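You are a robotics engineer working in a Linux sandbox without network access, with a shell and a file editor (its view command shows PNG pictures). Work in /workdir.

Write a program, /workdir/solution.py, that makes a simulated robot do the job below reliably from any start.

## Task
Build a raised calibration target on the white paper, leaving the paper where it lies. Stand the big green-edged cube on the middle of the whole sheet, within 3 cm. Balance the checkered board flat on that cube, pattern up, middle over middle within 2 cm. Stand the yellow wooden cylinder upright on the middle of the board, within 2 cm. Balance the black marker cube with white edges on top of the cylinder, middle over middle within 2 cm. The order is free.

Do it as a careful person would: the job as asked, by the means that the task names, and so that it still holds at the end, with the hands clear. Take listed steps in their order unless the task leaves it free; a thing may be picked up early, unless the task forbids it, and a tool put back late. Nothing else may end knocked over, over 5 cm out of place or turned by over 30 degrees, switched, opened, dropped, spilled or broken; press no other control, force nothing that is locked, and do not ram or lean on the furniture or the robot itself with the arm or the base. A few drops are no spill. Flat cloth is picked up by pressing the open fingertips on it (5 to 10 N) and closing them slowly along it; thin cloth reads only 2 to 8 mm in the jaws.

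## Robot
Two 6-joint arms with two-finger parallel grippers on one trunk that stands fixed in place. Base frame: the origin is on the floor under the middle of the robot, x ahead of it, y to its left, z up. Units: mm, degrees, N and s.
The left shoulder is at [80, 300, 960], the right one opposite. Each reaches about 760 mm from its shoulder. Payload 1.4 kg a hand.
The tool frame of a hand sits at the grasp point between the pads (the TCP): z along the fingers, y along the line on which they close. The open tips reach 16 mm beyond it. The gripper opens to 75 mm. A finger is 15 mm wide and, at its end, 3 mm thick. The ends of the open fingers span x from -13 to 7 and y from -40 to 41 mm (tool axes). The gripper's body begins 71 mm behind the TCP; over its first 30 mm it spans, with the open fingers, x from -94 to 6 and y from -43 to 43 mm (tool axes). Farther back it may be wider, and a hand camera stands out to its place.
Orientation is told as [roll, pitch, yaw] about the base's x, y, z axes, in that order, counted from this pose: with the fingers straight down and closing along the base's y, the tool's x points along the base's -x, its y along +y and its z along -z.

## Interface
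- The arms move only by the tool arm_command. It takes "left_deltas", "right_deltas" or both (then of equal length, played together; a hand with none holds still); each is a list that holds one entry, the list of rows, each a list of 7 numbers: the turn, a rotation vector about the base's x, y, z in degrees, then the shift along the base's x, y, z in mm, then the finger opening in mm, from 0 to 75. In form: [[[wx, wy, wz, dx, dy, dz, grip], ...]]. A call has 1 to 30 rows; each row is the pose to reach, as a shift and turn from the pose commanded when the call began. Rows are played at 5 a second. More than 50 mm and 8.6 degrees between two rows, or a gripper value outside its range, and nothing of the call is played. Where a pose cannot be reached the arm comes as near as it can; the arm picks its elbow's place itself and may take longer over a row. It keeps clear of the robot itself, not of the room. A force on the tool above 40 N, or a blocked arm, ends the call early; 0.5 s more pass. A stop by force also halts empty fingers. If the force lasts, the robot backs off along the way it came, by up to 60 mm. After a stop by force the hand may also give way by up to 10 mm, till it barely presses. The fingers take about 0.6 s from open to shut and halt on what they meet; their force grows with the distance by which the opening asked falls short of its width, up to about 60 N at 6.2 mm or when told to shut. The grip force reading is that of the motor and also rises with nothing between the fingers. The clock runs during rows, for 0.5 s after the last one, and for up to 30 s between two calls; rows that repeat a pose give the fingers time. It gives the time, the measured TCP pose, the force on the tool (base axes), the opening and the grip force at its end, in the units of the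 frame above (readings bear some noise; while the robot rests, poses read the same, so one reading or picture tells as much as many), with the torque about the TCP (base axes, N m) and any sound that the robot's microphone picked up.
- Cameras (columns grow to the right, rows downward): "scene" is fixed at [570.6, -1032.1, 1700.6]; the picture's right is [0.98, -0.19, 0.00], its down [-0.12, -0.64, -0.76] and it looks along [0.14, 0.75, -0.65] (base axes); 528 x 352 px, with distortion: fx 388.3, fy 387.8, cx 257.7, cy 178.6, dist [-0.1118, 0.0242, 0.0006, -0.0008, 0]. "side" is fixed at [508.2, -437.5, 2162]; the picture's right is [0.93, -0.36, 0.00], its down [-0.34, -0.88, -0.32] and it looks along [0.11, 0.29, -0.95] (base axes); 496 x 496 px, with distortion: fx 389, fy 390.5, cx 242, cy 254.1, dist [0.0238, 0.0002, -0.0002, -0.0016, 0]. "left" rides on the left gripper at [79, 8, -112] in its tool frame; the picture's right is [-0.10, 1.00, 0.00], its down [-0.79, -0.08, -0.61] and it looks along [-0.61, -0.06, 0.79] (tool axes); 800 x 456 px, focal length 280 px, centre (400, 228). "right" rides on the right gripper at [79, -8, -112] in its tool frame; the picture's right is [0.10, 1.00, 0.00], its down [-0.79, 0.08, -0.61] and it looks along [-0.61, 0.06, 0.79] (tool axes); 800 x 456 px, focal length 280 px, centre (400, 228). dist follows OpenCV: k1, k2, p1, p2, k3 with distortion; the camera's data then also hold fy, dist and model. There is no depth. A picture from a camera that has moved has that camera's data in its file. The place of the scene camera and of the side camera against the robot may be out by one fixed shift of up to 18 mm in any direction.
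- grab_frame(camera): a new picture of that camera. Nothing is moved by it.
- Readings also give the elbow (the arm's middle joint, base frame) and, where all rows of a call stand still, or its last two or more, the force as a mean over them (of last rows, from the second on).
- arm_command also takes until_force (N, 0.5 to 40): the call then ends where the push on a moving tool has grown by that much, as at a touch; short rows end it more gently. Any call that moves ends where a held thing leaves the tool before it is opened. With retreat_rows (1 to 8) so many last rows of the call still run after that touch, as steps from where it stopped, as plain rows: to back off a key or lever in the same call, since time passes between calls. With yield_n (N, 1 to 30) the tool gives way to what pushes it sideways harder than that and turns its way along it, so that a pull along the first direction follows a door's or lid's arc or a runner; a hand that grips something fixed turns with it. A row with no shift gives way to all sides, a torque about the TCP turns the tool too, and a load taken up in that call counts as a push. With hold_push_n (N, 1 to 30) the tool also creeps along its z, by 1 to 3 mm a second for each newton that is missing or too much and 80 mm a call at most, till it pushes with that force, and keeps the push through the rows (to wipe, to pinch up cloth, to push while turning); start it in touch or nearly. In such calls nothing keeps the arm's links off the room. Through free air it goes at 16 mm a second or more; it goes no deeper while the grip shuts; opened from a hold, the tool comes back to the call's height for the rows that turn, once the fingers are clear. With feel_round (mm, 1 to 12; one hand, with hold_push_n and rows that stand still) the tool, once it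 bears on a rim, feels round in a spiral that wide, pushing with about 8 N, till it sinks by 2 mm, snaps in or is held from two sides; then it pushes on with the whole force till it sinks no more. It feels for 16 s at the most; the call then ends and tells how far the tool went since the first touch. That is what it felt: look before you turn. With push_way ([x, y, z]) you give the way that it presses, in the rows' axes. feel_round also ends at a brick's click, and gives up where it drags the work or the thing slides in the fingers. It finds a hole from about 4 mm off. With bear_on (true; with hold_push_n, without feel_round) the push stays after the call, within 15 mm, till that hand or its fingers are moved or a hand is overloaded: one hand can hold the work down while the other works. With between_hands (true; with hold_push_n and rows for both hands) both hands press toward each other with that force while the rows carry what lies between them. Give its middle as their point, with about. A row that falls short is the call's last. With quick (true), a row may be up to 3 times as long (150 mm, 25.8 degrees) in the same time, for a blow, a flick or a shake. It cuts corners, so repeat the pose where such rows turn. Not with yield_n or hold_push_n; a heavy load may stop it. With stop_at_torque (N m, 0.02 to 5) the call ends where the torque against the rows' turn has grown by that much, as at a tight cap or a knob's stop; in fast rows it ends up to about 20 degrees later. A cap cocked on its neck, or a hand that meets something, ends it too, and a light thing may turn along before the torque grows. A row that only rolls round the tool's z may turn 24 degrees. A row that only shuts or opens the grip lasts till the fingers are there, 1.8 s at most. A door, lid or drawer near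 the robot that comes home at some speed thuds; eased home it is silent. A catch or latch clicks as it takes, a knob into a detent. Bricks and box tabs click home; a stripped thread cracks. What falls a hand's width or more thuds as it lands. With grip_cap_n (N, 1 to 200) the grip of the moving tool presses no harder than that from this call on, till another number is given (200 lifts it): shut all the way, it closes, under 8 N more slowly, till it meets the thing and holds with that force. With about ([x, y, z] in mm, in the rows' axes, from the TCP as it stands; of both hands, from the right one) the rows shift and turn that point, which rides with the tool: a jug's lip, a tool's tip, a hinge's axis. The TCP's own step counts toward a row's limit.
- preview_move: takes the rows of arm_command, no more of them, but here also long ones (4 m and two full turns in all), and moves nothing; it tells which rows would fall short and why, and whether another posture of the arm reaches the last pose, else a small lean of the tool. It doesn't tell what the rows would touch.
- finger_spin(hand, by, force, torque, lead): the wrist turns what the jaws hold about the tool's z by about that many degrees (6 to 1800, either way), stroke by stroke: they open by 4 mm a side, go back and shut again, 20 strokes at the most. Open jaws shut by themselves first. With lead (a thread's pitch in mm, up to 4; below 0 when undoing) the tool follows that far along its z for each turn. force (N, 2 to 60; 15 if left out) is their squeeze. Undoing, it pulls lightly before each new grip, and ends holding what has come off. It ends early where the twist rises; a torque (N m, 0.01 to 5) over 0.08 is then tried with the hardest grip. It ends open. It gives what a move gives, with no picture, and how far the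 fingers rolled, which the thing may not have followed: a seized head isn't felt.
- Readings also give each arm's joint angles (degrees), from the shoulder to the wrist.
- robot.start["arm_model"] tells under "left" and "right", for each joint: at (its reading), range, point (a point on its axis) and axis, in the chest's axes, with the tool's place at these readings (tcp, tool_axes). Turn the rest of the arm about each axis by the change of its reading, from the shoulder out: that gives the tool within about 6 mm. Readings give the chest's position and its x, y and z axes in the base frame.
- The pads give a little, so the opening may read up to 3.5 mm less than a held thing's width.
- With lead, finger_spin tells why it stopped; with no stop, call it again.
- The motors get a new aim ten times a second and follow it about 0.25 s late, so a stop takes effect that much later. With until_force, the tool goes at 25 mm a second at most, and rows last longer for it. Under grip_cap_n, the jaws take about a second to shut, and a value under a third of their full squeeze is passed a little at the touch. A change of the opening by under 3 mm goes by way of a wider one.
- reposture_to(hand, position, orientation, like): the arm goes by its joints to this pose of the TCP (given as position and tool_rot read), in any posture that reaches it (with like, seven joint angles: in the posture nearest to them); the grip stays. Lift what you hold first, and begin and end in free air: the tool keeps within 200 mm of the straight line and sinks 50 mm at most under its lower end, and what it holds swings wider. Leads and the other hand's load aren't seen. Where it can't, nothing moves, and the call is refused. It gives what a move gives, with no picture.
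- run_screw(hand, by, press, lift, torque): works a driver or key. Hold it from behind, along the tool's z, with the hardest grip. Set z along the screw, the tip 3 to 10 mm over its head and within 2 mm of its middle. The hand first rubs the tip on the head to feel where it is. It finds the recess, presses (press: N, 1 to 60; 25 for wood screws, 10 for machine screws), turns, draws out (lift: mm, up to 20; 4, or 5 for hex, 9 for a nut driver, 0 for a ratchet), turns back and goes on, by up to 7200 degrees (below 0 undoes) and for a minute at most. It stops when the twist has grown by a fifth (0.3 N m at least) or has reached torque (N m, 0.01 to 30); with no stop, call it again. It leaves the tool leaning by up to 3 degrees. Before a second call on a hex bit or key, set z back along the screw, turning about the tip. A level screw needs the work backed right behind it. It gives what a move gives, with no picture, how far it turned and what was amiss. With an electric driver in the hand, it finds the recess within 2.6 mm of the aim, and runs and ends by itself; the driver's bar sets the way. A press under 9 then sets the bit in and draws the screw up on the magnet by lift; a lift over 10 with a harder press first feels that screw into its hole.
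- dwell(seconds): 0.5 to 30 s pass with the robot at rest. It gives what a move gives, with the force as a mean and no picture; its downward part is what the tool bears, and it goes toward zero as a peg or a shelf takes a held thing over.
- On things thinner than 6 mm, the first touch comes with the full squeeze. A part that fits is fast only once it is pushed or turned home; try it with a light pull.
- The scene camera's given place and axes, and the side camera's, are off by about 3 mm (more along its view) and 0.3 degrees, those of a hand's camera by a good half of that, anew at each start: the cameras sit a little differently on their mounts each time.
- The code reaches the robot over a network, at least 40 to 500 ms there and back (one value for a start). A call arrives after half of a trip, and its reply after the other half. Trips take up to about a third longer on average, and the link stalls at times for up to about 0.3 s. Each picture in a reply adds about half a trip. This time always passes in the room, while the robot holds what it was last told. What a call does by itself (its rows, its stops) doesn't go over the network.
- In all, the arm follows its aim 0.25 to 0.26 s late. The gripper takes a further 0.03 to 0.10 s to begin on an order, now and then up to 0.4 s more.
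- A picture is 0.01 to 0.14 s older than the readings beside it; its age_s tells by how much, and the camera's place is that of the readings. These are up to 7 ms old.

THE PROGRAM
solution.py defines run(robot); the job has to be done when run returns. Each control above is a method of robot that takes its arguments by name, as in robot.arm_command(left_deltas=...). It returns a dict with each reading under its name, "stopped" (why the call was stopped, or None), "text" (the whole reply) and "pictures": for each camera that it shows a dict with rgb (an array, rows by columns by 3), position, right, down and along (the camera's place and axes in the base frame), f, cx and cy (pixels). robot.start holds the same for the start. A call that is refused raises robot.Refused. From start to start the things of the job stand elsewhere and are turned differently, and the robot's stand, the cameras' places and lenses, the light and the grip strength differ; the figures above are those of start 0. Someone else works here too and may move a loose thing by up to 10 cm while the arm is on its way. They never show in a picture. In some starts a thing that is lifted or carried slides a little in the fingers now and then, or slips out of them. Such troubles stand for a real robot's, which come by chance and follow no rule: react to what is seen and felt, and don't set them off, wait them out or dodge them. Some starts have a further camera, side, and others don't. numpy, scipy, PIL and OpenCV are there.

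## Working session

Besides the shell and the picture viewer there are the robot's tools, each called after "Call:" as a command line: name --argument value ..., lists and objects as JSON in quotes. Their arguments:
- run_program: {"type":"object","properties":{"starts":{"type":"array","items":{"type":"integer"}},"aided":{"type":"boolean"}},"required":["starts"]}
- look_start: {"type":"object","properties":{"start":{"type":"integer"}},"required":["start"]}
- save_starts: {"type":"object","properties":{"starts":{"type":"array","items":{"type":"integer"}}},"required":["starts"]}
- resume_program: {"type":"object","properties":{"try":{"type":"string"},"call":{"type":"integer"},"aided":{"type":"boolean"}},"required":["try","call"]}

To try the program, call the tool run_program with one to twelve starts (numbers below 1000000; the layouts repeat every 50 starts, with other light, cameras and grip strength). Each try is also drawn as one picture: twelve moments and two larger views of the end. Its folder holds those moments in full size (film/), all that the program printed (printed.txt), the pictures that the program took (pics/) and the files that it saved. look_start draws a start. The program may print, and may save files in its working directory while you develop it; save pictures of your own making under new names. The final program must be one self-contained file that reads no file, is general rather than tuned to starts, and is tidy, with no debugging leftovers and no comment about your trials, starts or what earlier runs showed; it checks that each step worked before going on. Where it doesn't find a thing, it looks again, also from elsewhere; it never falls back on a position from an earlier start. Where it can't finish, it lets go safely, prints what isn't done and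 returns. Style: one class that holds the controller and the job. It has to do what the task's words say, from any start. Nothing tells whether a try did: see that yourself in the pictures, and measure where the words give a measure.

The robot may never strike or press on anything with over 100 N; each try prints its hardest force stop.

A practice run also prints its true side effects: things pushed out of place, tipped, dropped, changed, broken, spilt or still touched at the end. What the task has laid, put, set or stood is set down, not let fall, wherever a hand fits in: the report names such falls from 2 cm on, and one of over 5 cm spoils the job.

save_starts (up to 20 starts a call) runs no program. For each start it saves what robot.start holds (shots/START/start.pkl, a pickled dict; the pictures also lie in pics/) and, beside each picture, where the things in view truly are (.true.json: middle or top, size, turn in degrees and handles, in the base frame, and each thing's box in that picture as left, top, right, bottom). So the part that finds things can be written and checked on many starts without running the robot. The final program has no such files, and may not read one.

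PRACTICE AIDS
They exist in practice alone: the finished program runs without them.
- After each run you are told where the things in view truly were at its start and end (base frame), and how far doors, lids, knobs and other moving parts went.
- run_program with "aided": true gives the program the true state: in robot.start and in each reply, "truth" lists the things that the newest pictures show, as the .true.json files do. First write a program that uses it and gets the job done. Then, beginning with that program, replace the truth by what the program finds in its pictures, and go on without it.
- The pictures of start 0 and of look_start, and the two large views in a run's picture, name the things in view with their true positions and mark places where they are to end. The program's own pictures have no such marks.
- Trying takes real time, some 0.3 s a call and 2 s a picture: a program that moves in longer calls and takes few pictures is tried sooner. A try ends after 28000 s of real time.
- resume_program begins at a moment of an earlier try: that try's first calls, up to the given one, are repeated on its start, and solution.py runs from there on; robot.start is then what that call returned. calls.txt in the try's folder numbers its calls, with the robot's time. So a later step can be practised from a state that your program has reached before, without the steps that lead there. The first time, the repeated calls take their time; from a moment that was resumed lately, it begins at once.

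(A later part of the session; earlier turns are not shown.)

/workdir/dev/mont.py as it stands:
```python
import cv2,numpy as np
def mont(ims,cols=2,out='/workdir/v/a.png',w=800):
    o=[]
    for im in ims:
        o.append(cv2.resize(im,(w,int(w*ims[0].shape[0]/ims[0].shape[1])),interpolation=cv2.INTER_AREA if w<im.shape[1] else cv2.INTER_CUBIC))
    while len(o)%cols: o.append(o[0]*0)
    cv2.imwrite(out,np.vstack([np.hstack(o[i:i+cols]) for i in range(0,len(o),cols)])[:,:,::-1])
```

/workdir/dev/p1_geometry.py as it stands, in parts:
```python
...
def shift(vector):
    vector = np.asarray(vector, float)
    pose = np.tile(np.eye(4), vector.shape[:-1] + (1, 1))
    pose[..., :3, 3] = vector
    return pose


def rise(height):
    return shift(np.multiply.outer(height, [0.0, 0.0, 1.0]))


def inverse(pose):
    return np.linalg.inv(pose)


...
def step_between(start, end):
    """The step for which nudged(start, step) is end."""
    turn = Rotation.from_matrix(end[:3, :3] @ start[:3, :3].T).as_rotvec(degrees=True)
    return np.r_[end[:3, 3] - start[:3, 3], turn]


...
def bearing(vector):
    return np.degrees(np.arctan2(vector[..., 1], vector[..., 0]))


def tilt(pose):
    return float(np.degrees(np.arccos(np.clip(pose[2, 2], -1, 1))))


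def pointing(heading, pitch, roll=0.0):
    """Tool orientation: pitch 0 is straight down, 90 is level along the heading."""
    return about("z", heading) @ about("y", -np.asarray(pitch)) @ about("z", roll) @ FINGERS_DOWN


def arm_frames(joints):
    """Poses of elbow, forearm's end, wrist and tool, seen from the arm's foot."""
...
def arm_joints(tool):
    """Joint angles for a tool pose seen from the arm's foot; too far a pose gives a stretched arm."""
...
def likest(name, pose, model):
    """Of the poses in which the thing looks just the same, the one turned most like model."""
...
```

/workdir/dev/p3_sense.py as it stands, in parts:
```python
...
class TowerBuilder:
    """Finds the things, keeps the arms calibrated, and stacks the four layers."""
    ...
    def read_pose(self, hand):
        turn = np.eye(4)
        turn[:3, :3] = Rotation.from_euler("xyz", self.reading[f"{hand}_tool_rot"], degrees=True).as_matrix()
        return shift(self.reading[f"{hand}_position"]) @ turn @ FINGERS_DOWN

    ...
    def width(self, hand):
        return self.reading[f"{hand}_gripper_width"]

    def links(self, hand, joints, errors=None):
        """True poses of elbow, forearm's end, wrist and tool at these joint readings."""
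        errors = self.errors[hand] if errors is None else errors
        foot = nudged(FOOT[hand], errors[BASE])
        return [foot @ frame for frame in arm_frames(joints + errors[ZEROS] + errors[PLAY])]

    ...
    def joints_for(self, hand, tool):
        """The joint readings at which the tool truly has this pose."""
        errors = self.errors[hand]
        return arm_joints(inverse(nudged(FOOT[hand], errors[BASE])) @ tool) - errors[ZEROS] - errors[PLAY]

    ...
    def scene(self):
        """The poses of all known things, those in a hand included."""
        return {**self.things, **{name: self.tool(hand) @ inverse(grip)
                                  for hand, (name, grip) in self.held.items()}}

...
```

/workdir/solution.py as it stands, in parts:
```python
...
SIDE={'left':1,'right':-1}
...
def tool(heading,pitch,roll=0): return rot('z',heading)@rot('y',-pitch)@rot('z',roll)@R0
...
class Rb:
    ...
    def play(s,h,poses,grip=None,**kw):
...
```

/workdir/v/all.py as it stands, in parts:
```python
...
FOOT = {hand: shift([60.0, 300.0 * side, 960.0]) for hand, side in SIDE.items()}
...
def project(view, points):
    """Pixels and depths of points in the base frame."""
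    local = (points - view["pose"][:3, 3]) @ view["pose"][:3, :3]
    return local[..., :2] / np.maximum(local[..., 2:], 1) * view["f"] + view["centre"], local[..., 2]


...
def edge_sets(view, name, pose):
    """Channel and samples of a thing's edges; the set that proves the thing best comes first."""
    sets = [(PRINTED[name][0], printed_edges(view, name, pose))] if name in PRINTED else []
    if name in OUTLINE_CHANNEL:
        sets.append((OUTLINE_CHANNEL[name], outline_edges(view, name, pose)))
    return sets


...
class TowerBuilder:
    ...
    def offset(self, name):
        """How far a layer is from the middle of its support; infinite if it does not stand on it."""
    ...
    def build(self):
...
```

```bash
cd /workdir/dev; cat > devwrap.py <<'EOF'


import pickle, time, traceback
np.set_printoptions(precision=1,suppress=True,linewidth=200)
def true_things(T):
    o={}
    for t in T or []:
        n={'calibration board':'board','marker cube':'marker','wooden cylinder':'cylinder','paper sheet':'paper','test cube':'green'}.get(t['name'])
        if n=='green' and t['size'][0]<50: n='blue' if t['size'][0]>35 else None
        if n: o[n]=t
    return o
class Spy:
    def __init__(s,r): s.r=r; s.start=r.start; s.Refused=r.Refused; s.n=0; s.last=None
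    def arm_command(s,**k): s.n+=1; return s.r.arm_command(**k)
    def grab_frame(s,**k): s.n+=1; s.last=s.r.grab_frame(**k); return s.last
class Dev(TowerBuilder):
    log=[]; k=0
    def say(s,*a): print('[%d %.0fs]'%(s.robot.n,s.reading['time_s']),*a,flush=True)
    def look(s,hand,*w):
        import copy
        state=copy.deepcopy({k:v for k,v in s.__dict__.items() if k not in ('robot','view','reading')}); state['reading']={k:v for k,v in s.reading.items() if k!='pictures'}
        held=dict(s.held); seen=super().look(hand,*w); T=true_things(s.robot.last.get('truth')); sc=s.scene(); o=''
        for n in SIZE:
            if n in seen:
                o+=' '+n[:3]
                if n in T: o+=str(sc[n][:3,3]-T[n]['centre'])+('t%d/%s'%(tilt(likest(n,sc[n],np.eye(4))),T[n].get('tilt')) if T[n].get('tilt') else '')
        for h,(n,g) in s.held.items(): o+=' grip%s'%step_between(inverse(held[h][1]),inverse(g))
        if 'edge' in seen: o+=' edge %.1f'%s.edge
        pic=s.robot.last['pictures'][hand]; im=pic['rgb'].copy()
        for n,p in sc.items():
            for j,(ch,e) in enumerate(edge_sets(s.view,n,p)):
                for u in project(s.view,e[:,:3])[0] if len(e) else []: cv2.circle(im,(int(round(u[0])),int(round(u[1]))),0,((255,0,0) if n in seen else (0,0,255)),-1)
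        cv2.putText(im,'%d %s'%(s.k,hand),(5,445),0,.7,(255,255,0),2)
        cv2.imwrite('look%02d.jpg'%s.k,im[:,:,::-1],[cv2.IMWRITE_JPEG_QUALITY,92])
        pickle.dump(dict(state=state,hand=hand,wanted=w,pic=pic,truth=T),open('look%02d.pkl'%s.k,'wb'))
        s.say('look%d'%s.k,hand[0],o); s.k+=1
        return seen
    def tell(s,tag,hand,tool):
        s.say('  ',tag,hand[0],'miss',step_between(tool,s.tool(hand)),'F',np.array(s.reading[hand+'_ft_force']).round(),'w',s.width(hand),'at',tool[:3,3].round(),'sag',s.sag[hand])
    def glide(s,hand,tool,speed): super().glide(hand,tool,speed); s.tell('glide',hand,tool)
    def travel(s,hand,goal): super().travel(hand,goal); s.tell('travel',hand,s.links(hand,goal)[-1])
    def set_fingers(s,hand,*o): super().set_fingers(hand,*o); s.say('   fingers',hand[0],o[-1],s.width(hand),s.reading[hand+'_grip_force'])
    def plan_step(s,name):
        p=super().plan_step(name); t=p['stroke'][0] if 'stroke' in p else p['tool']
        s.say('PLAN',p['name'],'pull' if 'stroke' in p else 'relay' if p.get('relay') else 'direct',p['hand'],'ease %.2f pitch %d heading %d'%(p['ease'],np.degrees(np.arccos(-t[2,2])),bearing(t[:3,2])),'offsets',np.array([s.offset(n) for n in LAYERS]),'grip',p['grip'][:3,3] if 'grip' in p else '')
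        return p
def run(robot):
    b=Dev(Spy(robot))
    try: b.build()
    except SystemExit: pass
    b.say('END offsets',np.array([b.offset(n) for n in LAYERS]),'errors',b.errors)
EOF
cat > mk.sh <<'EOF'
cd /workdir/dev; cat p[0-9]_*.py > ../solution.py; [ "$1" = final ] || cat devwrap.py >> ../solution.py; python -c "import ast;ast.parse(open('/workdir/solution.py').read())"
EOF
sh mk.sh
```

```text
(no output)
```

Call:
run_program --starts '[0]' --aided true

```text
start 0: the program ran to its end; ended at 286 s after 146 calls; force stops 0; side effects: none; picture: runs/007_start0/film.png
truly, at the start (base frame, mm): test cube middle [418.0, 218.0, 890.0], turned 4.0 degrees; workbench top top [764.0, -30.0, 860.0], turned -90.0 degrees; calibration board middle [426.0, -257.0, 869.0], turned -90.0 degrees; wooden cylinder middle [550.0, -310.0, 895.0], turned -117.0 degrees; marker cube middle [437.0, -31.0, 885.0], turned -5.0 degrees; test cube middle [673.0, -350.0, 880.0], turned -90.0 degrees; paper sheet middle [630.0, 20.0, 860.0], its own corners [[527.0, 163.0, 860.0], [517.0, -116.0, 861.0], [733.0, -123.0, 860.0], [743.0, 156.0, 861.0]], 100% lying open
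truly, at the end (base frame, mm): test cube middle [628.0, 19.0, 890.0], turned 56.0 degrees; workbench top top [764.0, -30.0, 860.0], turned -90.0 degrees; calibration board middle [633.0, 17.0, 929.0], turned -88.0 degrees; wooden cylinder middle [630.0, 11.0, 973.0], turned -20.0 degrees; marker cube middle [634.0, 11.0, 1033.0], turned -24.0 degrees; test cube middle [673.0, -350.0, 880.0], turned -90.0 degrees
252s]    glide l miss [ 0.9 -0.5  1.6 -0.4 -0.5 -0. ] F [-4.  4.  0.] w 74.9 at [398. -25. 913.] sag [ 0.1  0.2  0.2 -0.5  0.2 -0.1]
[130 254s]    glide l miss [-1.4  1.4 -3.1  0.3  0.2  0.3] F [-0.  0.  0.] w 74.9 at [441. -28. 888.] sag [ 0.1  0.4 -0.2  0.4  0.1  0.1]
[131 256s]    glide l miss [ 1.3 -0.1  0.4  0.2  0.2 -0.2] F [-0. -0. -1.] w 74.9 at [441. -28. 888.] sag [ 0.2  0.2 -0.5  0.4 -0.2 -0.1]
[132 256s] look31 l  mar[4.4 3.  0. ] blu[8.3 1.8 0.2]
[133 259s]    fingers l 0 49.1 58.2
[134 261s]    glide l miss [ -2.5   3.4 -10.6   1.2   1.1  -0.1] F [ 0. -1. -4.] w 49.1 at [442. -29. 918.] sag [ 0.   0.1 -0.1  0.   0.1  0.2]
[135 266s]    travel l miss [-5.4  1.5 -3.5  0.4  1.2  0.4] F [-3. -0. -1.] w 49.1 at [ 643.   20. 1066.] sag [ 0.2  1.1 -1.8 -0.6 -0.3 -0.3]
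[136 266s] look32 l  mar[6.  6.7 2.4]t0/1 cyl[10.1  6.7  0.6] blu[10.   2.9  0.1] grip[-0.1  0.6 -0.1 -0.  -0.8  0.1]
[137 268s]    glide l miss [ 4.4  1.2 -5.2  0.1  0.3 -0. ] F [ 3. -1.  1.] w 49.1 at [ 640.   17. 1044.] sag [ 0.2  1.1 -1.8 -0.6 -0.3 -0.3]
[138 270s]    glide l miss [ 2.2  0.1 -4.7  0.1 -0.1  0.1] F [ 8. -4.  2.] w 49.1 at [ 640.   17. 1044.] sag [-0.1 -0.3 -0.3 -0.9  0.1 -0.1]
[139 271s]    glide l miss [-2.4 -2.3 -2.6  0.3  0.6 -0.4] F [-2.  0. -3.] w 49.1 at [ 640.   17. 1044.] sag [-0.2 -0.5 -1.   0.1 -0.1  0. ]
[140 273s]    glide l miss [-0.4  0.5  0.5  0.1 -0.1  0.2] F [ 9. -4.  2.] w 49.1 at [ 640.   17. 1044.] sag [ 0.  -0.8 -0.6 -0.7  0.1  0.1]
[141 273s] look33 l  boa[6.5 5.3 0.6] mar[6.  6.1 2.5]t0/1 cyl[9.4 5.3 0.3] blu[10.1  2.5  0.1] grip[0.1 0.5 0.2 0.2 0.3 0.1]
[142 275s]    glide l miss [ 1.2  0.2  2.6 -0.1 -0.2  0. ] F [ 7. -3.  2.] w 49.1 at [ 639.   16. 1035.] sag [ 0.1 -0.5 -1.  -0.5 -0.2  0.1]
[143 278s]    fingers l 75.0 74.5 0.0
[144 280s]    glide l miss [ 2.8 -2.2  9.6 -0.6 -1.4 -0. ] F [ 5. -3.  2.] w 74.5 at [ 594.   37. 1072.] sag [ 0.1 -0.5 -1.  -0.5 -0.2  0.1]
[145 280s] look34 l  mar[6.5 5.2 0.4] cyl[9.5 5.9 0.3] blu[10.3  3.   0.1]
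[146 285s]    travel l miss [ 4.1  3.9  9.5  1.3 -1.9 -0.2] F [5. 2. 4.] w 74.5 at [ 310.  511. 1035.] sag [-0.2 -0.  -0.2  0.5  0.3  0.3]
[146 285s] END offsets [1.3 4.7 5.8 1.2] errors {'left': array([ 0.2,  0.5,  0.1,  0.6,  1.3,  1.8,  5. ,  0.4,  0.2,  0.2, -0.5,  0. ,  1. ,  0.6,  0.3,  0. ,  0. , -0. ,  0. ,  0. ,  0. ,  0.1,  0. , -0.1]), 'right': array([ 0.5,  0.5, -0.5, -3.1, -0.6, -4.1, -7.5,  0.6, -0. , -0.5, -0.5,  0. ,  0.2, -1.6, -1.3,  0.1,  0. ,  0.1,  0.1,  0.1, -0. , -0.1,  0. ,  0.1])}
```

```bash
cd /workdir; cut -c1-190 runs/007_start0/printed.txt | head -132
```

```text
[1 2s]    glide l miss [ 0.4  0.5 -2.   0.   0.7  0. ] F [-4.  0. -3.] w 75.3 at [306. 302. 995.] sag [0. 0. 0. 0. 0. 0.]
[3 6s]    glide r miss [-1.1  0.  -0.7 -0.   0.4  0. ] F [-3.  1. -4.] w 75.0 at [ 303. -299.  994.] sag [0. 0. 0. 0. 0. 0.]
[5 12s]    travel l miss [-0.7  1.1  1.3  0.1 -0.   0.2] F [-10.   1.  -5.] w 75.3 at [466. 272. 984.] sag [-0.1  0.2  0.1 -0.2 -0.1 -0.1]
[6 12s] look0 l  pap[-10.3  -1.6   0.3] gre[-2.   4.9 -0. ]
[7 15s]    travel l miss [-0.5 -1.4 -1.5 -0.2  0.1 -0.2] F [-12.   2.  -6.] w 75.3 at [ 533.  249. 1020.] sag [-0.   0.4 -0.7  0.2  0.1 -0.1]
[8 15s] look1 l  pap[-2.7  2.3  0.3]
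[9 18s]    travel l miss [ 0.7  1.5 -0.2  0.3 -0.1 -0. ] F [ 8. -2.  4.] w 75.3 at [ 498.   89. 1020.] sag [-0.1  0.2 -0.4  0.1 -0.2  0.2]
[10 18s] look2 l  pap[-2.3  2.   0.3] boa[-2.5  1.   0. ] mar[-1.9  1.8 -0.1] cyl[-0.7 -2.3 -0. ]
[11 23s]    travel l miss [ 1.8 -1.6 -2.5 -0.2  0.2  0.2] F [10. -4.  4.] w 75.3 at [439.  87. 981.] sag [-0.2 -0.4  0.   0.2  0.1 -0. ]
[12 23s] look3 l  pap[-2.5  3.   0.4] boa[-1.4  0.6  0. ] mar[-1.7  1.6 -0.1]
[13 27s]    travel l miss [ 0.8  0.7  3.1  0.4 -0.  -0.1] F [3. 2. 2.] w 75.3 at [ 305.  509. 1034.] sag [ 0.  -0.5  0.7 -0.1 -0.2  0.1]
[14 30s]    travel r miss [-1.8  0.6  0.2  0.4  0.1  0. ] F [-8. -0. -4.] w 75.0 at [ 466. -273.  984.] sag [ 0.1  0.4 -0.6  0.1 -0.4 -0. ]
[15 30s] look4 r  pap[4.2 4.1 0.2] boa[6.4 1.4 0.1] mar[ 4.8  2.2 -0. ] cyl[ 8.  2. -0.]
[16 33s]    travel r miss [ 1.9  0.  -0.  -0.1 -0.5 -0.1] F [ 9. -0.  4.] w 75.0 at [ 533. -250. 1020.] sag [ 0.   0.6 -1.   0.8 -0.2  0. ]
[17 33s] look5 r  pap[4.7 4.1 0.3] cyl[ 9.1  1.9 -0. ] blu[11.2  2.8 -0.1]
[18 36s]    travel r miss [-1.6 -0.7  0.5 -0.4  0.8  0.3] F [6. 1. 3.] w 75.0 at [ 498.  -89. 1020.] sag [ 0.  -1.3  2.9 -2.1 -0.4 -0.3]
[19 36s] look6 r  pap[5.6 4.  0.3] gre[4.6 2.9 0.1] mar[ 6.1  3.  -0.1] blu[10.3  2.5 -0.2]
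[20 39s]    travel r miss [-3.2 -2.6 -9.4 -0.3  0.4  0.1] F [-5. -4. -4.] w 75.0 at [440. -87. 981.] sag [ 0.1 -0.3 -1.   0.2 -0.3 -0.5]
[21 39s] look7 r  pap[5.8 3.9 0.3] boa[6.8 2.3 0.2] gre[4.7 2.8 0.1] mar[ 6.2  2.8 -0.1] cyl[ 8.8  2.1 -0. ] blu[10.3  2.2 -0.2]
[22 43s]    travel r miss [ 1.  -1.3  7.7 -0.7 -0.6 -0.9] F [ 3. -1.  4.] w 75.0 at [ 313. -515. 1045.] sag [-0.2 -0.1  0.3 -0.2  0.5  0.3]
[23 46s]    travel r miss [-2.6 -0.4 -0.3  0.8  0.   0.4] F [-7. -1. -5.] w 75.0 at [ 389. -249.  984.] sag [ 0.2  0.6 -0.7  0.1 -0.3 -0.3]
[24 46s] look8 r  pap[5.9 4.  0.3] boa[6.7 2.6 0.2] gre[5.  3.  0.1] mar[ 6.3  3.1 -0.1] edge 386.0
[24 46s] PLAN green direct left ease 1.06 pitch 44 heading -85 offsets [inf inf inf inf] grip [0. 0. 3.]
[25 50s]    travel r miss [ 1.4 -1.8  3.2 -0.4  0.2 -0.4] F [ 2.  0. -0.] w 75.0 at [ 313. -516. 1047.] sag [-0.   0.1  0.4 -0.4  0.3 -0.1]
[26 51s]    fingers l 75.0 75.3 0.2
[27 56s]    travel l miss [-3.2  0.6  0.8  0.   0.2  0.4] F [-6. -3. -1.] w 75.3 at [420. 263. 936.] sag [-0.1  0.2 -0.1 -0.  -0.2 -0.2]
[28 56s] look9 l  pap[5.8 3.9 0.3] gre[5.  2.9 0. ]
[29 59s]    glide l miss [ 1.3 -0.3  0.8 -0.2 -0.5 -0. ] F [0. 1. 2.] w 75.3 at [420. 256. 929.] sag [-0.1  0.2 -0.1 -0.  -0.2 -0.2]
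[30 61s]    glide l miss [-0.5 -0.8 -0.9 -0.2 -0.1 -0.2] F [-1.  0.  2.] w 75.3 at [423. 221. 893.] sag [-0.2  0.3 -0.1  0.3  0.  -0.1]
[31 61s] look10 l  pap[5.9 3.9 0.3] gre[5.  2.8 0. ]
[32 65s]    fingers l 0 59.4 59.2
[33 67s]    glide l miss [-3.7  1.3 -8.   0.6  1.9  0.2] F [ 0.  0. -4.] w 59.4 at [422. 220. 922.] sag [-0.1  0.3 -0.4  0.5  0.3  0.1]
[34 72s]    travel l miss [ -4.4   2.  -15.8   1.3   2.3   0.2] F [ 9. -4.  0.] w 59.4 at [636.  23. 923.] sag [-0.  -1.8  1.3 -1.7 -0.1  0.1]
[35 72s] look11 l  pap[6.2 4.  0.3] gre[ 6.2  4.5 -0.3]t2/3 cyl[ 8.7  2.  -0.1] blu[ 9.6  2.2 -0.1] grip[-0.8  0.8 -1.3  0.2 -0.6  0.3]
[36 74s]    glide l miss [-2.4  1.8 -4.3  0.2  0.2  0.1] F [12. -4. -1.] w 59.4 at [637.  23. 899.] sag [-0.  -1.8  1.3 -1.7 -0.1  0.1]
[37 76s]    glide l miss [-0.6 -1.   8.6 -0.4 -0.4 -0.1] F [-12.   7.  -4.] w 59.4 at [637.  23. 899.] sag [-0.  -0.8 -1.4 -0.3 -0.3  0.1]
[38 77s]    glide l miss [ 1.8  1.1  1.9 -0.  -0.4  0.3] F [-0.  0. -0.] w 59.4 at [637.  23. 899.] sag [-0.  -0.1 -1.  -0.8 -0.1  0. ]
[39 79s]    glide l miss [-3.8 -0.3 -6.5  0.3  1.1 -0.2] F [-15.   7.  -4.] w 59.4 at [637.  23. 899.] sag [-0.1 -0.  -0.8 -0.7 -0.3  0. ]
[40 80s]    glide l miss [ 4.3  0.8  4.1 -0.1 -0.8  0.2] F [-12.   5.  -4.] w 59.4 at [637.  23. 899.] sag [ 0.  -0.3 -1.2 -1.1 -0.1 -0. ]
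[41 80s] look12 l  pap[6.3 4.2 0.2] gre[ 6.8  4.9 -0.2]t0/1 cyl[ 8.9  1.9 -0.2] blu[ 9.8  2.3 -0. ] grip[-1.2 -0.6 -0.4 -0.  -0.1  0.1]
[42 83s]    glide l miss [-1.8 -2.9  3.  -0.3 -0.2  0.1] F [-8.  4. -3.] w 59.4 at [637.  24. 898.] sag [-0.2 -0.8  0.3 -1.4 -0.3  0.1]
[43 84s]    glide l miss [-0.2 -0.2 -0.1  0.1 -0.  -0. ] F [ 1. -1.  0.] w 59.4 at [637.  24. 898.] sag [ 0.2  0.1 -0.9 -0.7 -0.5 -0.4]
[44 84s] look13 l  pap[6.4 4.3 0.2] gre[ 5.9  5.2 -0.1]t0/1 cyl[ 9.   1.7 -0.2] blu[9.9 2.3 0. ] grip[ 1.   0.4  0.7 -0.  -0.1 -0.1]
[45 87s]    glide l miss [ 1.7  0.3 -7.8 -0.2  0.4 -0.6] F [ 2. -0. -1.] w 59.4 at [637.  23. 899.] sag [ 0.2  0.1 -0.9 -0.7 -0.6 -0.3]
[46 89s]    glide l miss [-2.1  2.4 -7.2  0.6  0.9  0.1] F [ 1.  0. -2.] w 59.4 at [637.  23. 899.] sag [-0.1 -1.  -0.6 -0.3  0.3  0.2]
[47 90s]    glide l miss [ 2.7 -2.1 10.  -0.8 -1.1  0.2] F [16. -7.  0.] w 59.4 at [637.  23. 899.] sag [-0.1 -1.4 -0.9 -0.7  0.1  0.3]
[48 92s]    glide l miss [-2.8  2.3 -3.3  0.3  0.8 -0. ] F [ 4. -2.  0.] w 59.4 at [637.  23. 899.] sag [-0.1 -1.  -0.1 -0.6  0.1 -0.1]
[49 94s]    glide l miss [ 1.3 -2.1  3.5  0.  -0.7  0.2] F [-8.  5. -4.] w 59.4 at [637.  23. 899.] sag [-0.2 -0.7 -1.  -0.8  0.3 -0. ]
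[50 94s] look14 l  pap[6.5 4.3 0.2] gre[ 6.2  5.  -0.6] cyl[ 8.9  1.5 -0.3] blu[9.7 2.1 0.1] grip[-0.2  0.4 -0.6 -0.1  0.2 -0. ]
[51 96s]    glide l miss [ 0.1 -0.5  0.6 -0.1  0.1 -0.2] F [ 8. -4.  1.] w 59.4 at [637.  23. 899.] sag [ 0.1 -0.6 -0.7 -0.5 -0.3 -0.2]
[52 98s]    glide l miss [ 1.8 -0.7  1.3 -0.1 -0.6 -0.1] F [10. -5.  0.] w 59.4 at [637.  23. 890.] sag [ 0.  -0.8 -0.2 -0.8 -0.1 -0.1]
[53 100s]    fingers l 75.0 75.1 0.0
[54 103s]    glide l miss [ 3.7 -2.2  4.3 -0.3 -1.4 -0.1] F [ 7. -4.  1.] w 75.1 at [604.  44. 938.] sag [ 0.  -0.8 -0.2 -0.8 -0.1 -0.1]
[55 103s] look15 l  pap[5.9 5.  0.3] gre[6.2 5.1 0.3] cyl[ 9.1  0.9 -0.3] blu[10.   1.5  0.2]
[55 103s] PLAN board pull right ease 1.04 pitch 22 heading 0 offsets [1.4 inf inf inf] grip 
[56 108s]    travel l miss [ 3.2  1.5  7.   1.3 -1.3 -0.1] F [4. 2. 2.] w 75.1 at [ 313.  509. 1035.] sag [ 0.3 -0.1  0.1 -0.  -0.3 -0.2]
[57 111s]    travel r miss [-2.3  1.1 -0.6  0.3  0.6 -0.1] F [-7. -0. -2.] w 75.0 at [ 506. -255.  933.] sag [-0.1  0.1  0.3 -0.9  0.1  0.2]
[58 111s] look16 r  pap[5.7 5.  0.3] boa[7.1 2.2 0.2] gre[6.3 4.7 0.2] cyl[ 9.1  1.3 -0.3]
[59 114s]    glide r miss [ 2.7 -0.   0.7  0.2 -0.8  0.3] F [ 0. -1.  2.] w 75.0 at [ 506. -254.  901.] sag [-0.1  0.1  0.3 -0.9  0.1  0.2]
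[60 115s]    glide r miss [-0.7  1.2 -0.5  0.2  0.1  0.1] F [-6.  0. -1.] w 75.0 at [ 506. -254.  901.] sag [ 0.   0.3  0.1  0.1 -0.1 -0.2]
[61 118s]    glide r miss [-0.1 -1.6  0.5 -0.2 -0.  -0.2] F [0. 0. 1.] w 75.0 at [ 506. -254.  883.] sag [-0.1  0.3 -0.1  0.1 -0.3 -0.1]
[62 120s]    glide r miss [ 6.1 -1.2 -1.9 -0.1 -0.6  0. ] F [ 5.  1. -0.] w 75.0 at [ 463. -255.  882.] sag [ 0.   0.4 -0.1  0.1 -0.1 -0. ]
[63 121s]    glide r miss [ 7.  -1.1 -0.5  0.  -1.  -0. ] F [ 4. -1.  0.] w 75.0 at [ 457. -255.  882.] sag [ 0.   0.4 -0.1  0.1 -0.1 -0. ]
[64 123s]    glide r miss [-1.3 -0.3 -2.2 -0.1  0.2 -0.1] F [-5. -1. -1.] w 75.0 at [ 469. -255.  884.] sag [ 0.   0.4 -0.1  0.1 -0.1 -0. ]
[65 125s]    glide r miss [-0.6 -1.3 -5.4 -0.   1.  -0.1] F [ 1.  1. -2.] w 75.0 at [ 469. -255.  932.] sag [ 0.   0.4 -0.1  0.1 -0.1 -0. ]
[66 127s]    travel r miss [-0.5 -0.5 -4.1 -0.1  0.7 -0.2] F [-2. -0. -3.] w 75.0 at [ 392. -249.  984.] sag [ 0.1 -0.2 -0.4  0.1 -0.   0.1]
[67 127s] look17 r  pap[5.7 5.  0.3] boa[7.  2.2 0. ] mar[ 6.6  2.9 -0. ] edge 386.1
[67 127s] PLAN board direct left ease 0.93 pitch 75 heading -60 offsets [1.7 inf inf inf] grip [-59. -39.   0.]
[68 131s]    travel r miss [-1.2 -0.4  3.1 -0.3  0.1 -0.3] F [ 4. -0.  3.] w 75.0 at [ 314. -516. 1046.] sag [ 0.1 -0.   0.2 -0.5  0.4  0.1]
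[69 132s]    fingers l 52.0 51.8 0.0
[71 140s]    travel l miss [ 1.3  1.7  1.8 -0.3 -0.   0.1] F [ 1. -1.  4.] w 51.8 at [ 334. -146.  944.] sag [ 0.1  0.2 -0.2  0.3 -0.2 -0.3]
[72 140s] look18 l  boa[6.6 2.2 0.1]
[73 143s]    glide l miss [-0.2 -0.3 -0.2  0.2 -0.1  0.3] F [1. 2. 3.] w 51.8 at [ 339. -154.  881.] sag [ 0.1  0.2 -0.2  0.3 -0.2 -0.3]
[74 145s]    glide l miss [-0.5 -0.5  0.9 -0.1  0.  -0.4] F [-4.  6.  4.] w 51.8 at [ 363. -197.  869.] sag [ 0.2  0.2 -0.  -0.  -0.6 -0.2]
[75 148s]    fingers l 0 17.6 60.2
[76 150s]    glide l miss [ -0.3   3.5 -21.    2.9   1.3  -0.2] F [ 2. -7. -7.] w 17.5 at [ 365. -203.  925.] sag [ 0.2  0.3 -0.1 -0.  -0.1 -0.1]
[77 156s]    travel l miss [ -2.3   2.  -24.1   1.    4.6   0.3] F [ 0. -1.  2.] w 17.5 at [597.  79. 959.] sag [ 0.1 -0.4 -0.7 -3.  -0.3 -0.3]
[78 156s] look19 l  pap[5.7 5.  0.4] gre[6.4 4.7 0.2] grip[0. 0. 0. 0. 0. 0.]
[79 161s]    travel r miss [ 1.5  3.7  0.9  0.4 -0.   0.8] F [-8. -4. -2.] w 75.0 at [ 553.  -12. 1017.] sag [ 0.  -0.8  1.5 -0.7 -0.4 -0.1]
[80 161s] look20 r  pap[5.9 4.8 0.4] boa[4.9 3.9 1.2]t4/4 gre[6.4 4.7 0.2] grip[ 2.2  2.5 -0.3 -0.5  1.1  0.3]
[81 163s]    glide l miss [-1.2 -1.  -3.3  0.2  0.8 -0.3] F [-4.  1.  1.] w 17.5 at [597.  78. 936.] sag [ 0.1 -0.4 -0.7 -3.  -0.3 -0.3]
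[82 164s]    glide l miss [ 1.2  1.9 -3.3  0.1  0.5  0.2] F [-2.  1. -0.] w 17.5 at [597.  78. 936.] sag [ 0.1 -0.4 -0.9 -3.   0.  -0.2]
[83 166s]    glide l miss [ 0.2 -0.1 -2.1 -0.   0.2  0.2] F [ 3. -0. -4.] w 17.5 at [597.  78. 936.] sag [-0.1 -0.7 -0.7 -3.   0.1 -0.3]
[84 167s]    glide l miss [-0.8  1.6 -4.1  0.1  0.6 -0.1] F [ 3. -1. -5.] w 17.5 at [597.  78. 936.] sag [-0.  -1.  -0.6 -2.9 -0.2 -0.4]
[85 169s]    glide l miss [-0.3 -0.4 -1.3  0.1  0.2  0.4] F [ 0.  1. -5.] w 17.5 at [597.  78. 936.] sag [-0.3 -1.3 -0.9 -3.   0.2 -0.5]
[86 169s] look21 l  gre[6.4 4.6 0.2] grip[0. 0. 0. 0. 0. 0.]
[87 171s]    travel r miss [-0.9 -2.  -2.2 -0.1 -0.1 -0.5] F [-6. -4. -4.] w 75.0 at [ 557.  -12. 1021.] sag [ 0.  -0.1 -0.2  0.2  0.   0.1]
[88 171s] look22 r  boa[5.5 3.5 0.9]t0/1 gre[6.4 4.5 0.2] grip[-0.3  0.   0.7  0.  -0.3 -0.1]
[89 174s]    glide l miss [-0.3 -0.8  7.7 -0.1 -1.  -0.3] F [ 1.  1. -2.] w 17.5 at [596.  79. 927.] sag [-0.1 -1.2 -1.  -3.  -0.3 -0.5]
[90 176s]    fingers l 52.0 52.3 0.7
[91 179s]    glide l miss [ 1.4 -2.9 23.3 -0.5 -5.1 -0.8] F [ 4. -1. -4.] w 52.0 at [567. 127. 943.] sag [-0.1 -1.2 -1.  -3.  -0.3 -0.5]
[92 179s] look23 l  boa[7.4 6.2 0.4] gre[8.7 4.2 0. ]
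[92 179s] PLAN cylinder direct right ease 1.04 pitch 63 heading -63 offsets [1.6 3.6 inf inf] grip [ 0.  0. 20.]
[94 188s]    travel l miss [10.8  7.4 16.9  3.3 -3.7 -0.7] F [ 2. -0. -2.] w 52.0 at [ 311.  510. 1036.] sag [ 0.1 -0.2 -0.2  0.1 -0.2 -0. ]
[95 189s]    fingers r 75.0 75.0 0.1
[96 193s]    travel r miss [-2.4  0.9 -0.6  0.1  0.7  0.2] F [-5. -3. -1.] w 75.0 at [ 533. -261.  941.] sag [-0.1  0.  -0.3 -0.4 -0.3  0.1]
[97 193s] look24 r  cyl[ 7.   0.6 -0.4] blu[7.9 0.6 0.1]
[98 195s]    glide r miss [ 2.7  0.5  2.5 -0.2 -0.7 -0. ] F [3. 3. 0.] w 75.0 at [ 537. -269.  937.] sag [-0.1  0.  -0.3 -0.4 -0.3  0.1]
[99 197s]    glide r miss [-1.8 -1.6 -2.5 -0.1  0.8  0.1] F [ 2.  1. -1.] w 75.0 at [ 537. -269.  937.] sag [-0.1 -0.1  0.2 -0.2  0.1  0.1]
[100 198s]    glide r miss [ 4.1  2.1  1.4  0.6 -1.4 -0.1] F [5. 3. 1.] w 75.0 at [ 537. -269.  937.] sag [ 0.  -0.1 -0.1 -0.3 -0.1 -0.3]
[101 200s]    glide r miss [-5.1 -3.4 -1.  -0.6  1.5 -0.3] F [-4. -2. -2.] w 75.0 at [ 537. -269.  937.] sag [-0.  -0.1  0.1  0.8 -0.2  0.1]
[102 201s]    glide r miss [ 3.   1.3  0.7  0.1 -0.7  0.3] F [-2.  1. -2.] w 75.0 at [ 537. -269.  937.] sag [ 0.1 -0.1 -0.  -0.8 -0.   0.2]
[103 203s]    glide r miss [-1.7  0.9 -0.4 -0.  -0.1  0.1] F [2. 1. 2.] w 75.0 at [ 557. -309.  915.] sag [ 0.1 -0.  -0.3  0.5  0.  -0.4]
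[104 205s]    glide r miss [-0.2 -0.4  2.2 -0.1  0.3  0. ] F [-5. -1. -1.] w 75.0 at [ 557. -309.  915.] sag [-0.1  0.4 -1.2  1.1  0.1 -0.4]
[105 206s]    glide r miss [ 1.   1.5  0.6  0.3 -0.2 -0. ] F [-1. -0.  1.] w 75.0 at [ 557. -309.  915.] sag [-0.   0.5 -0.7  0.4  0.1 -0.5]
[106 208s]    glide r miss [ 0.7 -0.8 -1.3  0.1 -0.1 -0.1] F [-0.  0.  0.] w 75.0 at [ 557. -309.  915.] sag [-0.1  0.3 -0.2 -0.1 -0.1 -0.1]
[107 209s]    glide r miss [-2.1  0.7 -1.6  0.   0.4  0. ] F [ 1. -2. -2.] w 75.0 at [ 557. -309.  915.] sag [-0.   0.1 -0.2  0.3 -0.1 -0.2]
[108 209s] look25 r  cyl[ 7.1  0.6 -0.4] blu[8.2 0.6 0.1]
[109 212s]    fingers r 0 34.5 60.7
[110 214s]    glide r miss [ 1.5 -1.3 -3.6 -0.2  0.5  0. ] F [-0.  1. -2.] w 34.5 at [ 555. -310.  943.] sag [-0.1  0.2 -0.5 -0.1 -0.2  0.1]
[112 222s]    travel r miss [-3.1 -3.1  7.4  0.1 -0.5 -0.5] F [-5. -3. -2.] w 34.5 at [ 639.   23. 1021.] sag [-0.1  2.  -2.5  0.5  0.3  0.1]
[113 222s] look26 r  cyl[13.5  8.1 13.1]t1/2 grip[11.3 -1.8  2.  -0.6 -0.9  1.1]
[114 224s]    glide r miss [ 2.1  0.7 -6.7 -0.2  0.8  0.3] F [-3.  0.  0.] w 34.5 at [ 641.   27. 1010.] sag [-0.1  2.  -2.5  0.5  0.3  0.1]
[115 226s]    glide r miss [  1.8   0.6 -10.5  -0.6   0.3  -0.2] F [15.  8.  3.] w 34.5 at [ 641.   27. 1010.] sag [ 0.   0.3 -0.2 -0.8 -0.2  0.1]
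[116 228s]    glide r miss [-0.5 -1.1  0.7 -0.1  0.4  0.1] F [10.  6.  1.] w 34.5 at [ 641.   27. 1010.] sag [-0.1 -0.6 -0.5 -0.2  0.2 -0.1]
[117 228s] look27 r  boa[7.3 4.7 0.4] cyl[10.4  7.3  0.1]t1/1 grip[-10.2   1.5  -0.9   0.1  -1.4  -0.2]
[118 230s]    glide r miss [-0.   2.3 -0.   0.4 -0.4  0.2] F [7. 4. 2.] w 34.5 at [ 639.   22. 1001.] sag [ 0.  -0.7  0.2 -1.1 -0.  -0.1]
[119 231s]    glide r miss [-0.3 -0.1 -0.4 -0.3  0.  -0.1] F [ 2.  1. -0.] w 34.5 at [ 639.   22. 1001.] sag [-0.1 -0.4 -0.8  0.2 -0.1  0.1]
[120 231s] look28 r  boa[7.3 4.3 0.4] cyl[10.5  7.  -0.2]t1/2 grip[-0.1  0.2 -0.4 -0.2 -1.2  0.3]
[121 234s]    glide r miss [-0.2 -1.5  9.   0.2 -0.6  0.1] F [-2. -1. -0.] w 34.5 at [640.  22. 992.] sag [-0.2 -0.5 -0.7  0.   0.1 -0.1]
[122 236s]    fingers r 75.0 74.9 0.0
[123 239s]    glide r miss [ 3.6  0.4  6.1  0.6 -0.8 -0.1] F [6. 3. 1.] w 74.9 at [ 595.   -7. 1031.] sag [-0.2 -0.5 -0.7  0.   0.1 -0.1]
[124 239s] look29 r  boa[6.5 4.2 0.5] cyl[12.3  9.2  0.6]
[124 239s] PLAN marker direct left ease 1.05 pitch 59 heading -4 offsets [1.4 4.5 3.  inf] grip [0. 0. 3.]
[125 244s]    travel r miss [ 1.1 -1.7  8.1 -0.9 -0.8 -0.4] F [ 3. -2.  4.] w 74.9 at [ 314. -514. 1046.] sag [-0.2 -0.1  0.3 -0.1  0.5  0.2]
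[126 245s]    fingers l 75.0 74.9 0.1
[127 250s]    travel l miss [-0.5 -1.1  3.4 -0.3  0.2 -0.3] F [0. 0. 3.] w 74.9 at [390. -24. 918.] sag [ 0.1  0.2  0.2 -0.5  0.2 -0.1]
[128 250s] look30 l  pap[3.5 5.1 0.3] gre[7.8 5.  0.1] mar[4.3 2.9 0. ] blu[8.2 1.8 0.1]
[129 252s]    glide l miss [ 0.9 -0.5  1.6 -0.4 -0.5 -0. ] F [-4.  4.  0.] w 74.9 at [398. -25. 913.] sag [ 0.1  0.2  0.2 -0.5  0.2 -0.1]
[130 254s]    glide l miss [-1.4  1.4 -3.1  0.3  0.2  0.3] F [-0.  0.  0.] w 74.9 at [441. -28. 888.] sag [ 0.1  0.4 -0.2  0.4  0.1  0.1]
[131 256s]    glide l miss [ 1.3 -0.1  0.4  0.2  0.2 -0.2] F [-0. -0. -1.] w 74.9 at [441. -28. 888.] sag [ 0.2  0.2 -0.5  0.4 -0.2 -0.1]
[132 256s] look31 l  mar[4.4 3.  0. ] blu[8.3 1.8 0.2]
```

View /workdir/runs/007_start0/film.png

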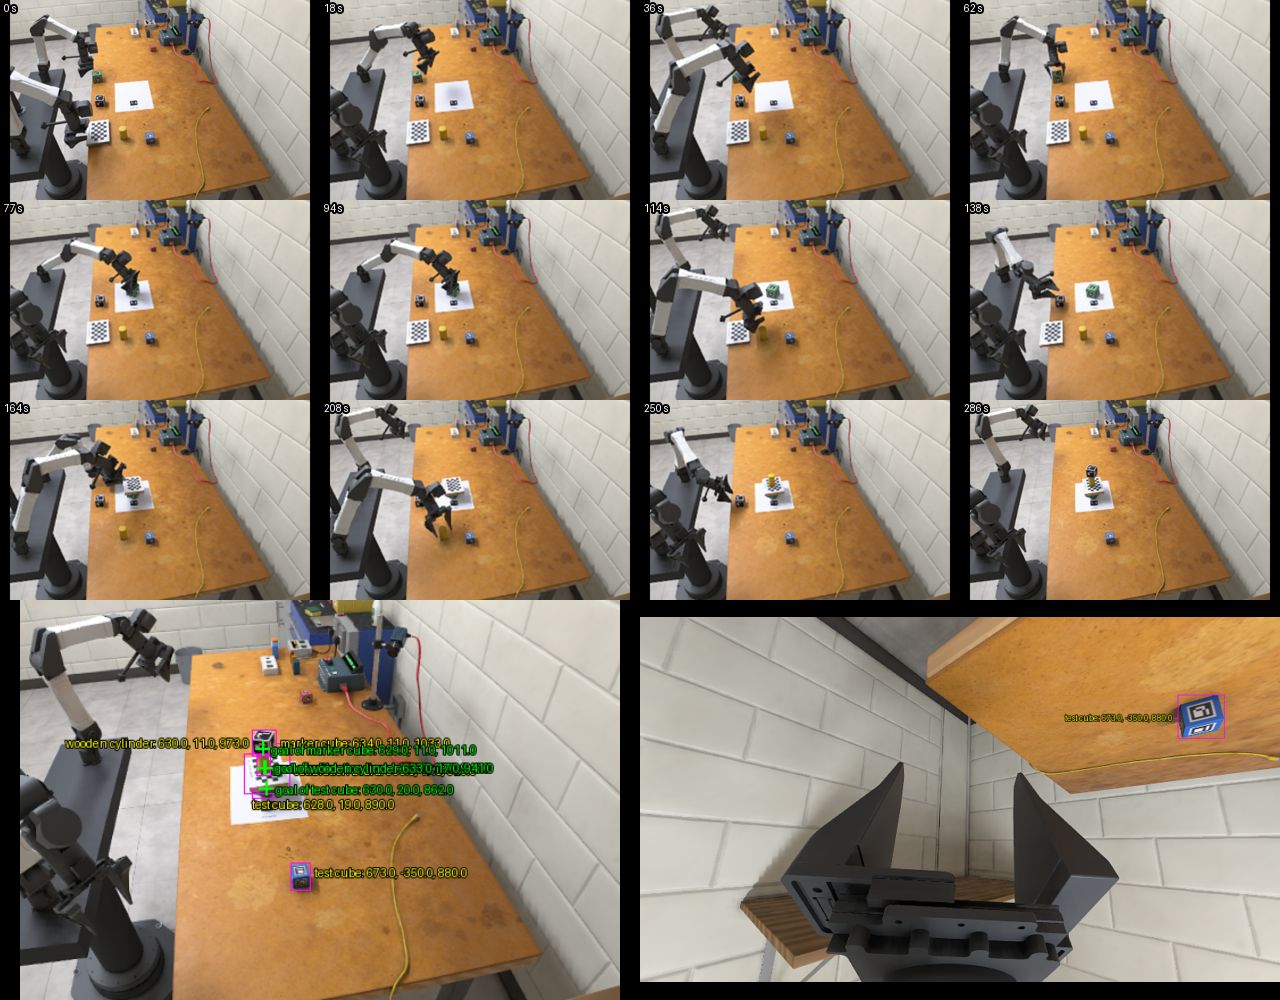

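```bash
cd /workdir/dev; cat > e4.py <<'EOF'


import pickle
def run(robot):
    b=TowerBuilder(robot); rng=np.random.default_rng(1); D=[]
    def rec(tag,h):
        j=b.reading[h+'_joint angles']; s=SIDE[h]
        D.append(dict(tag=tag,hand=h,cmd=b.command[h].copy(),read=b.read_pose(h),j=np.array([-s*j[0],j[1],j[3],j[4],s*(j[5]-90),s*j[6]]),F=b.reading[h+'_ft_force']))
    def go(h,q,n,tag):
        q0=arm_joints(inverse(FOOT[h])@b.command[h]); n=max(n,int(np.abs(q-q0).sum()/5)+1)
        b.play(h,FOOT[h]@arm_frames(np.linspace(q0,q,n+1)[1:])[-1],[75]*n); rec(tag,h)
    for h in SIDE:
        rec('start',h); b.glide(h,rise(130)@b.tool(h),FAST); go(h,PARKED[h],5,'park')
    for h,s in SIDE.items():
        for p,pitch in (([470,230*s,1000],35),([620,60*s,1010],60)):
            q0=b.joints_for(h,shift(p)@pointing(-25*s,pitch)); q=q0.copy(); go(h,q,5,'big')
            for i in range(45):
                size=[2.0,0.5,0.2][i%3 if i<30 else 1+i%2]
                q=q+rng.normal(0,size,6)-0.3*(q-q0)*(size>1); go(h,q,4,size)
                if i%9==0: b.set_fingers(h,75,75,75,75,75); rec('wait',h)
        go(h,PARKED[h],5,'park')
    pickle.dump(D,open('lag.pkl','wb'))
EOF
cat p[0-9]_*.py e4.py > ../solution.py
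```

```text
(no output)
```

Call:
run_program --starts '[0,1]' --aided true

```text
start 0: the program ran to its end; ended at 387 s after 212 calls; force stops 0; side effects: none; picture: runs/008_start0/film.png
truly, at the start (base frame, mm): test cube middle [418.0, 218.0, 890.0], turned 4.0 degrees; workbench top top [764.0, -30.0, 860.0], turned -90.0 degrees; calibration board middle [426.0, -257.0, 869.0], turned -90.0 degrees; wooden cylinder middle [550.0, -310.0, 895.0], turned -117.0 degrees; marker cube middle [437.0, -31.0, 885.0], turned -5.0 degrees; test cube middle [673.0, -350.0, 880.0], turned -90.0 degrees; paper sheet middle [630.0, 20.0, 860.0], its own corners [[527.0, 163.0, 860.0], [517.0, -116.0, 861.0], [733.0, -123.0, 860.0], [743.0, 156.0, 861.0]], 100% lying open
truly, at the end (base frame, mm): test cube middle [418.0, 218.0, 890.0], turned 4.0 degrees; workbench top top [764.0, -30.0, 860.0], turned -90.0 degrees; calibration board middle [426.0, -257.0, 869.0], turned -90.0 degrees; wooden cylinder middle [550.0, -310.0, 895.0], turned -117.0 degrees; marker cube middle [437.0, -31.0, 885.0], turned -5.0 degrees; test cube middle [673.0, -350.0, 880.0], turned -90.0 degrees

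start 1: the program ran to its end; ended at 401 s after 214 calls; force stops 0; side effects: none; picture: runs/008_start1/film.png
truly, at the start (base frame, mm): test cube middle [600.0, 204.0, 890.0], turned 48.0 degrees; workbench top top [764.0, -80.0, 860.0], turned -90.0 degrees; calibration board middle [481.0, -282.0, 869.0], turned -90.0 degrees; wooden cylinder middle [666.0, -239.0, 895.0], turned 23.0 degrees; marker cube middle [413.0, 80.0, 885.0], turned -168.0 degrees; test cube middle [664.0, -400.0, 880.0], turned -90.0 degrees; paper sheet middle [630.0, -30.0, 860.0], its own corners [[527.0, 113.0, 860.0], [517.0, -166.0, 861.0], [733.0, -173.0, 860.0], [743.0, 106.0, 861.0]], 100% lying open
truly, at the end (base frame, mm): test cube middle [600.0, 204.0, 890.0], turned 48.0 degrees; workbench top top [764.0, -80.0, 860.0], turned -90.0 degrees; calibration board middle [481.0, -282.0, 869.0], turned -90.0 degrees; wooden cylinder middle [666.0, -239.0, 895.0], turned 23.0 degrees; marker cube middle [413.0, 80.0, 885.0], turned -168.0 degrees; test cube middle [664.0, -400.0, 880.0], turned -90.0 degrees
```

```bash
cd /workdir/dev; cat > a6.py <<'EOF'
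exec(open('load.py').read())
import matplotlib; matplotlib.use('Agg'); import matplotlib.pyplot as plt
np.set_printoptions(precision=2)
fig,ax=plt.subplots(8,6,figsize=(20,18))
for si,st in enumerate((0,1)):
    D=pickle.load(open(f'../runs/008_start{st}/lag.pkl','rb'))
    ik=lambda d,k:arm_joints(inverse(FOOT[d['hand']])@d[k])
    bigs=[i for i,d in enumerate(D) if d['tag']=='big']
    print('wait creep',np.abs([ik(D[i],'read')-ik(D[i-1],'read') for i,d in enumerate(D) if d['tag']=='wait']).max(0))
    for bi,b0 in enumerate(bigs):
        S=[d for d in D[b0:b0+51]]
        c=np.array([ik(d,'cmd') for d in S]); m=np.array([ik(d,'read') for d in S]); j=np.array([d['j'] for d in S])
        print(st,bi,'ik-j',(m-j).mean(0),(m-j).std(0),'q',c[0].round())
        for k in range(6):
            a=ax[si*4+bi,k]; want=c[1:,k]-m[:-1,k]; a.plot(np.clip(want,-2,2),c[1:,k]-m[1:,k],'.'); a.grid(); a.set_ylim(-1,1)
plt.tight_layout(); plt.savefig('/workdir/v/a.png',dpi=70)
EOF
python a6.py
```

```text
Traceback (most recent call last):
  File "/workdir/dev/a6.py", line 2, in <module>
    import matplotlib; matplotlib.use('Agg'); import matplotlib.pyplot as plt
    ^^^^^^^^^^^^^^^^^
ModuleNotFoundError: No module named 'matplotlib'
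```

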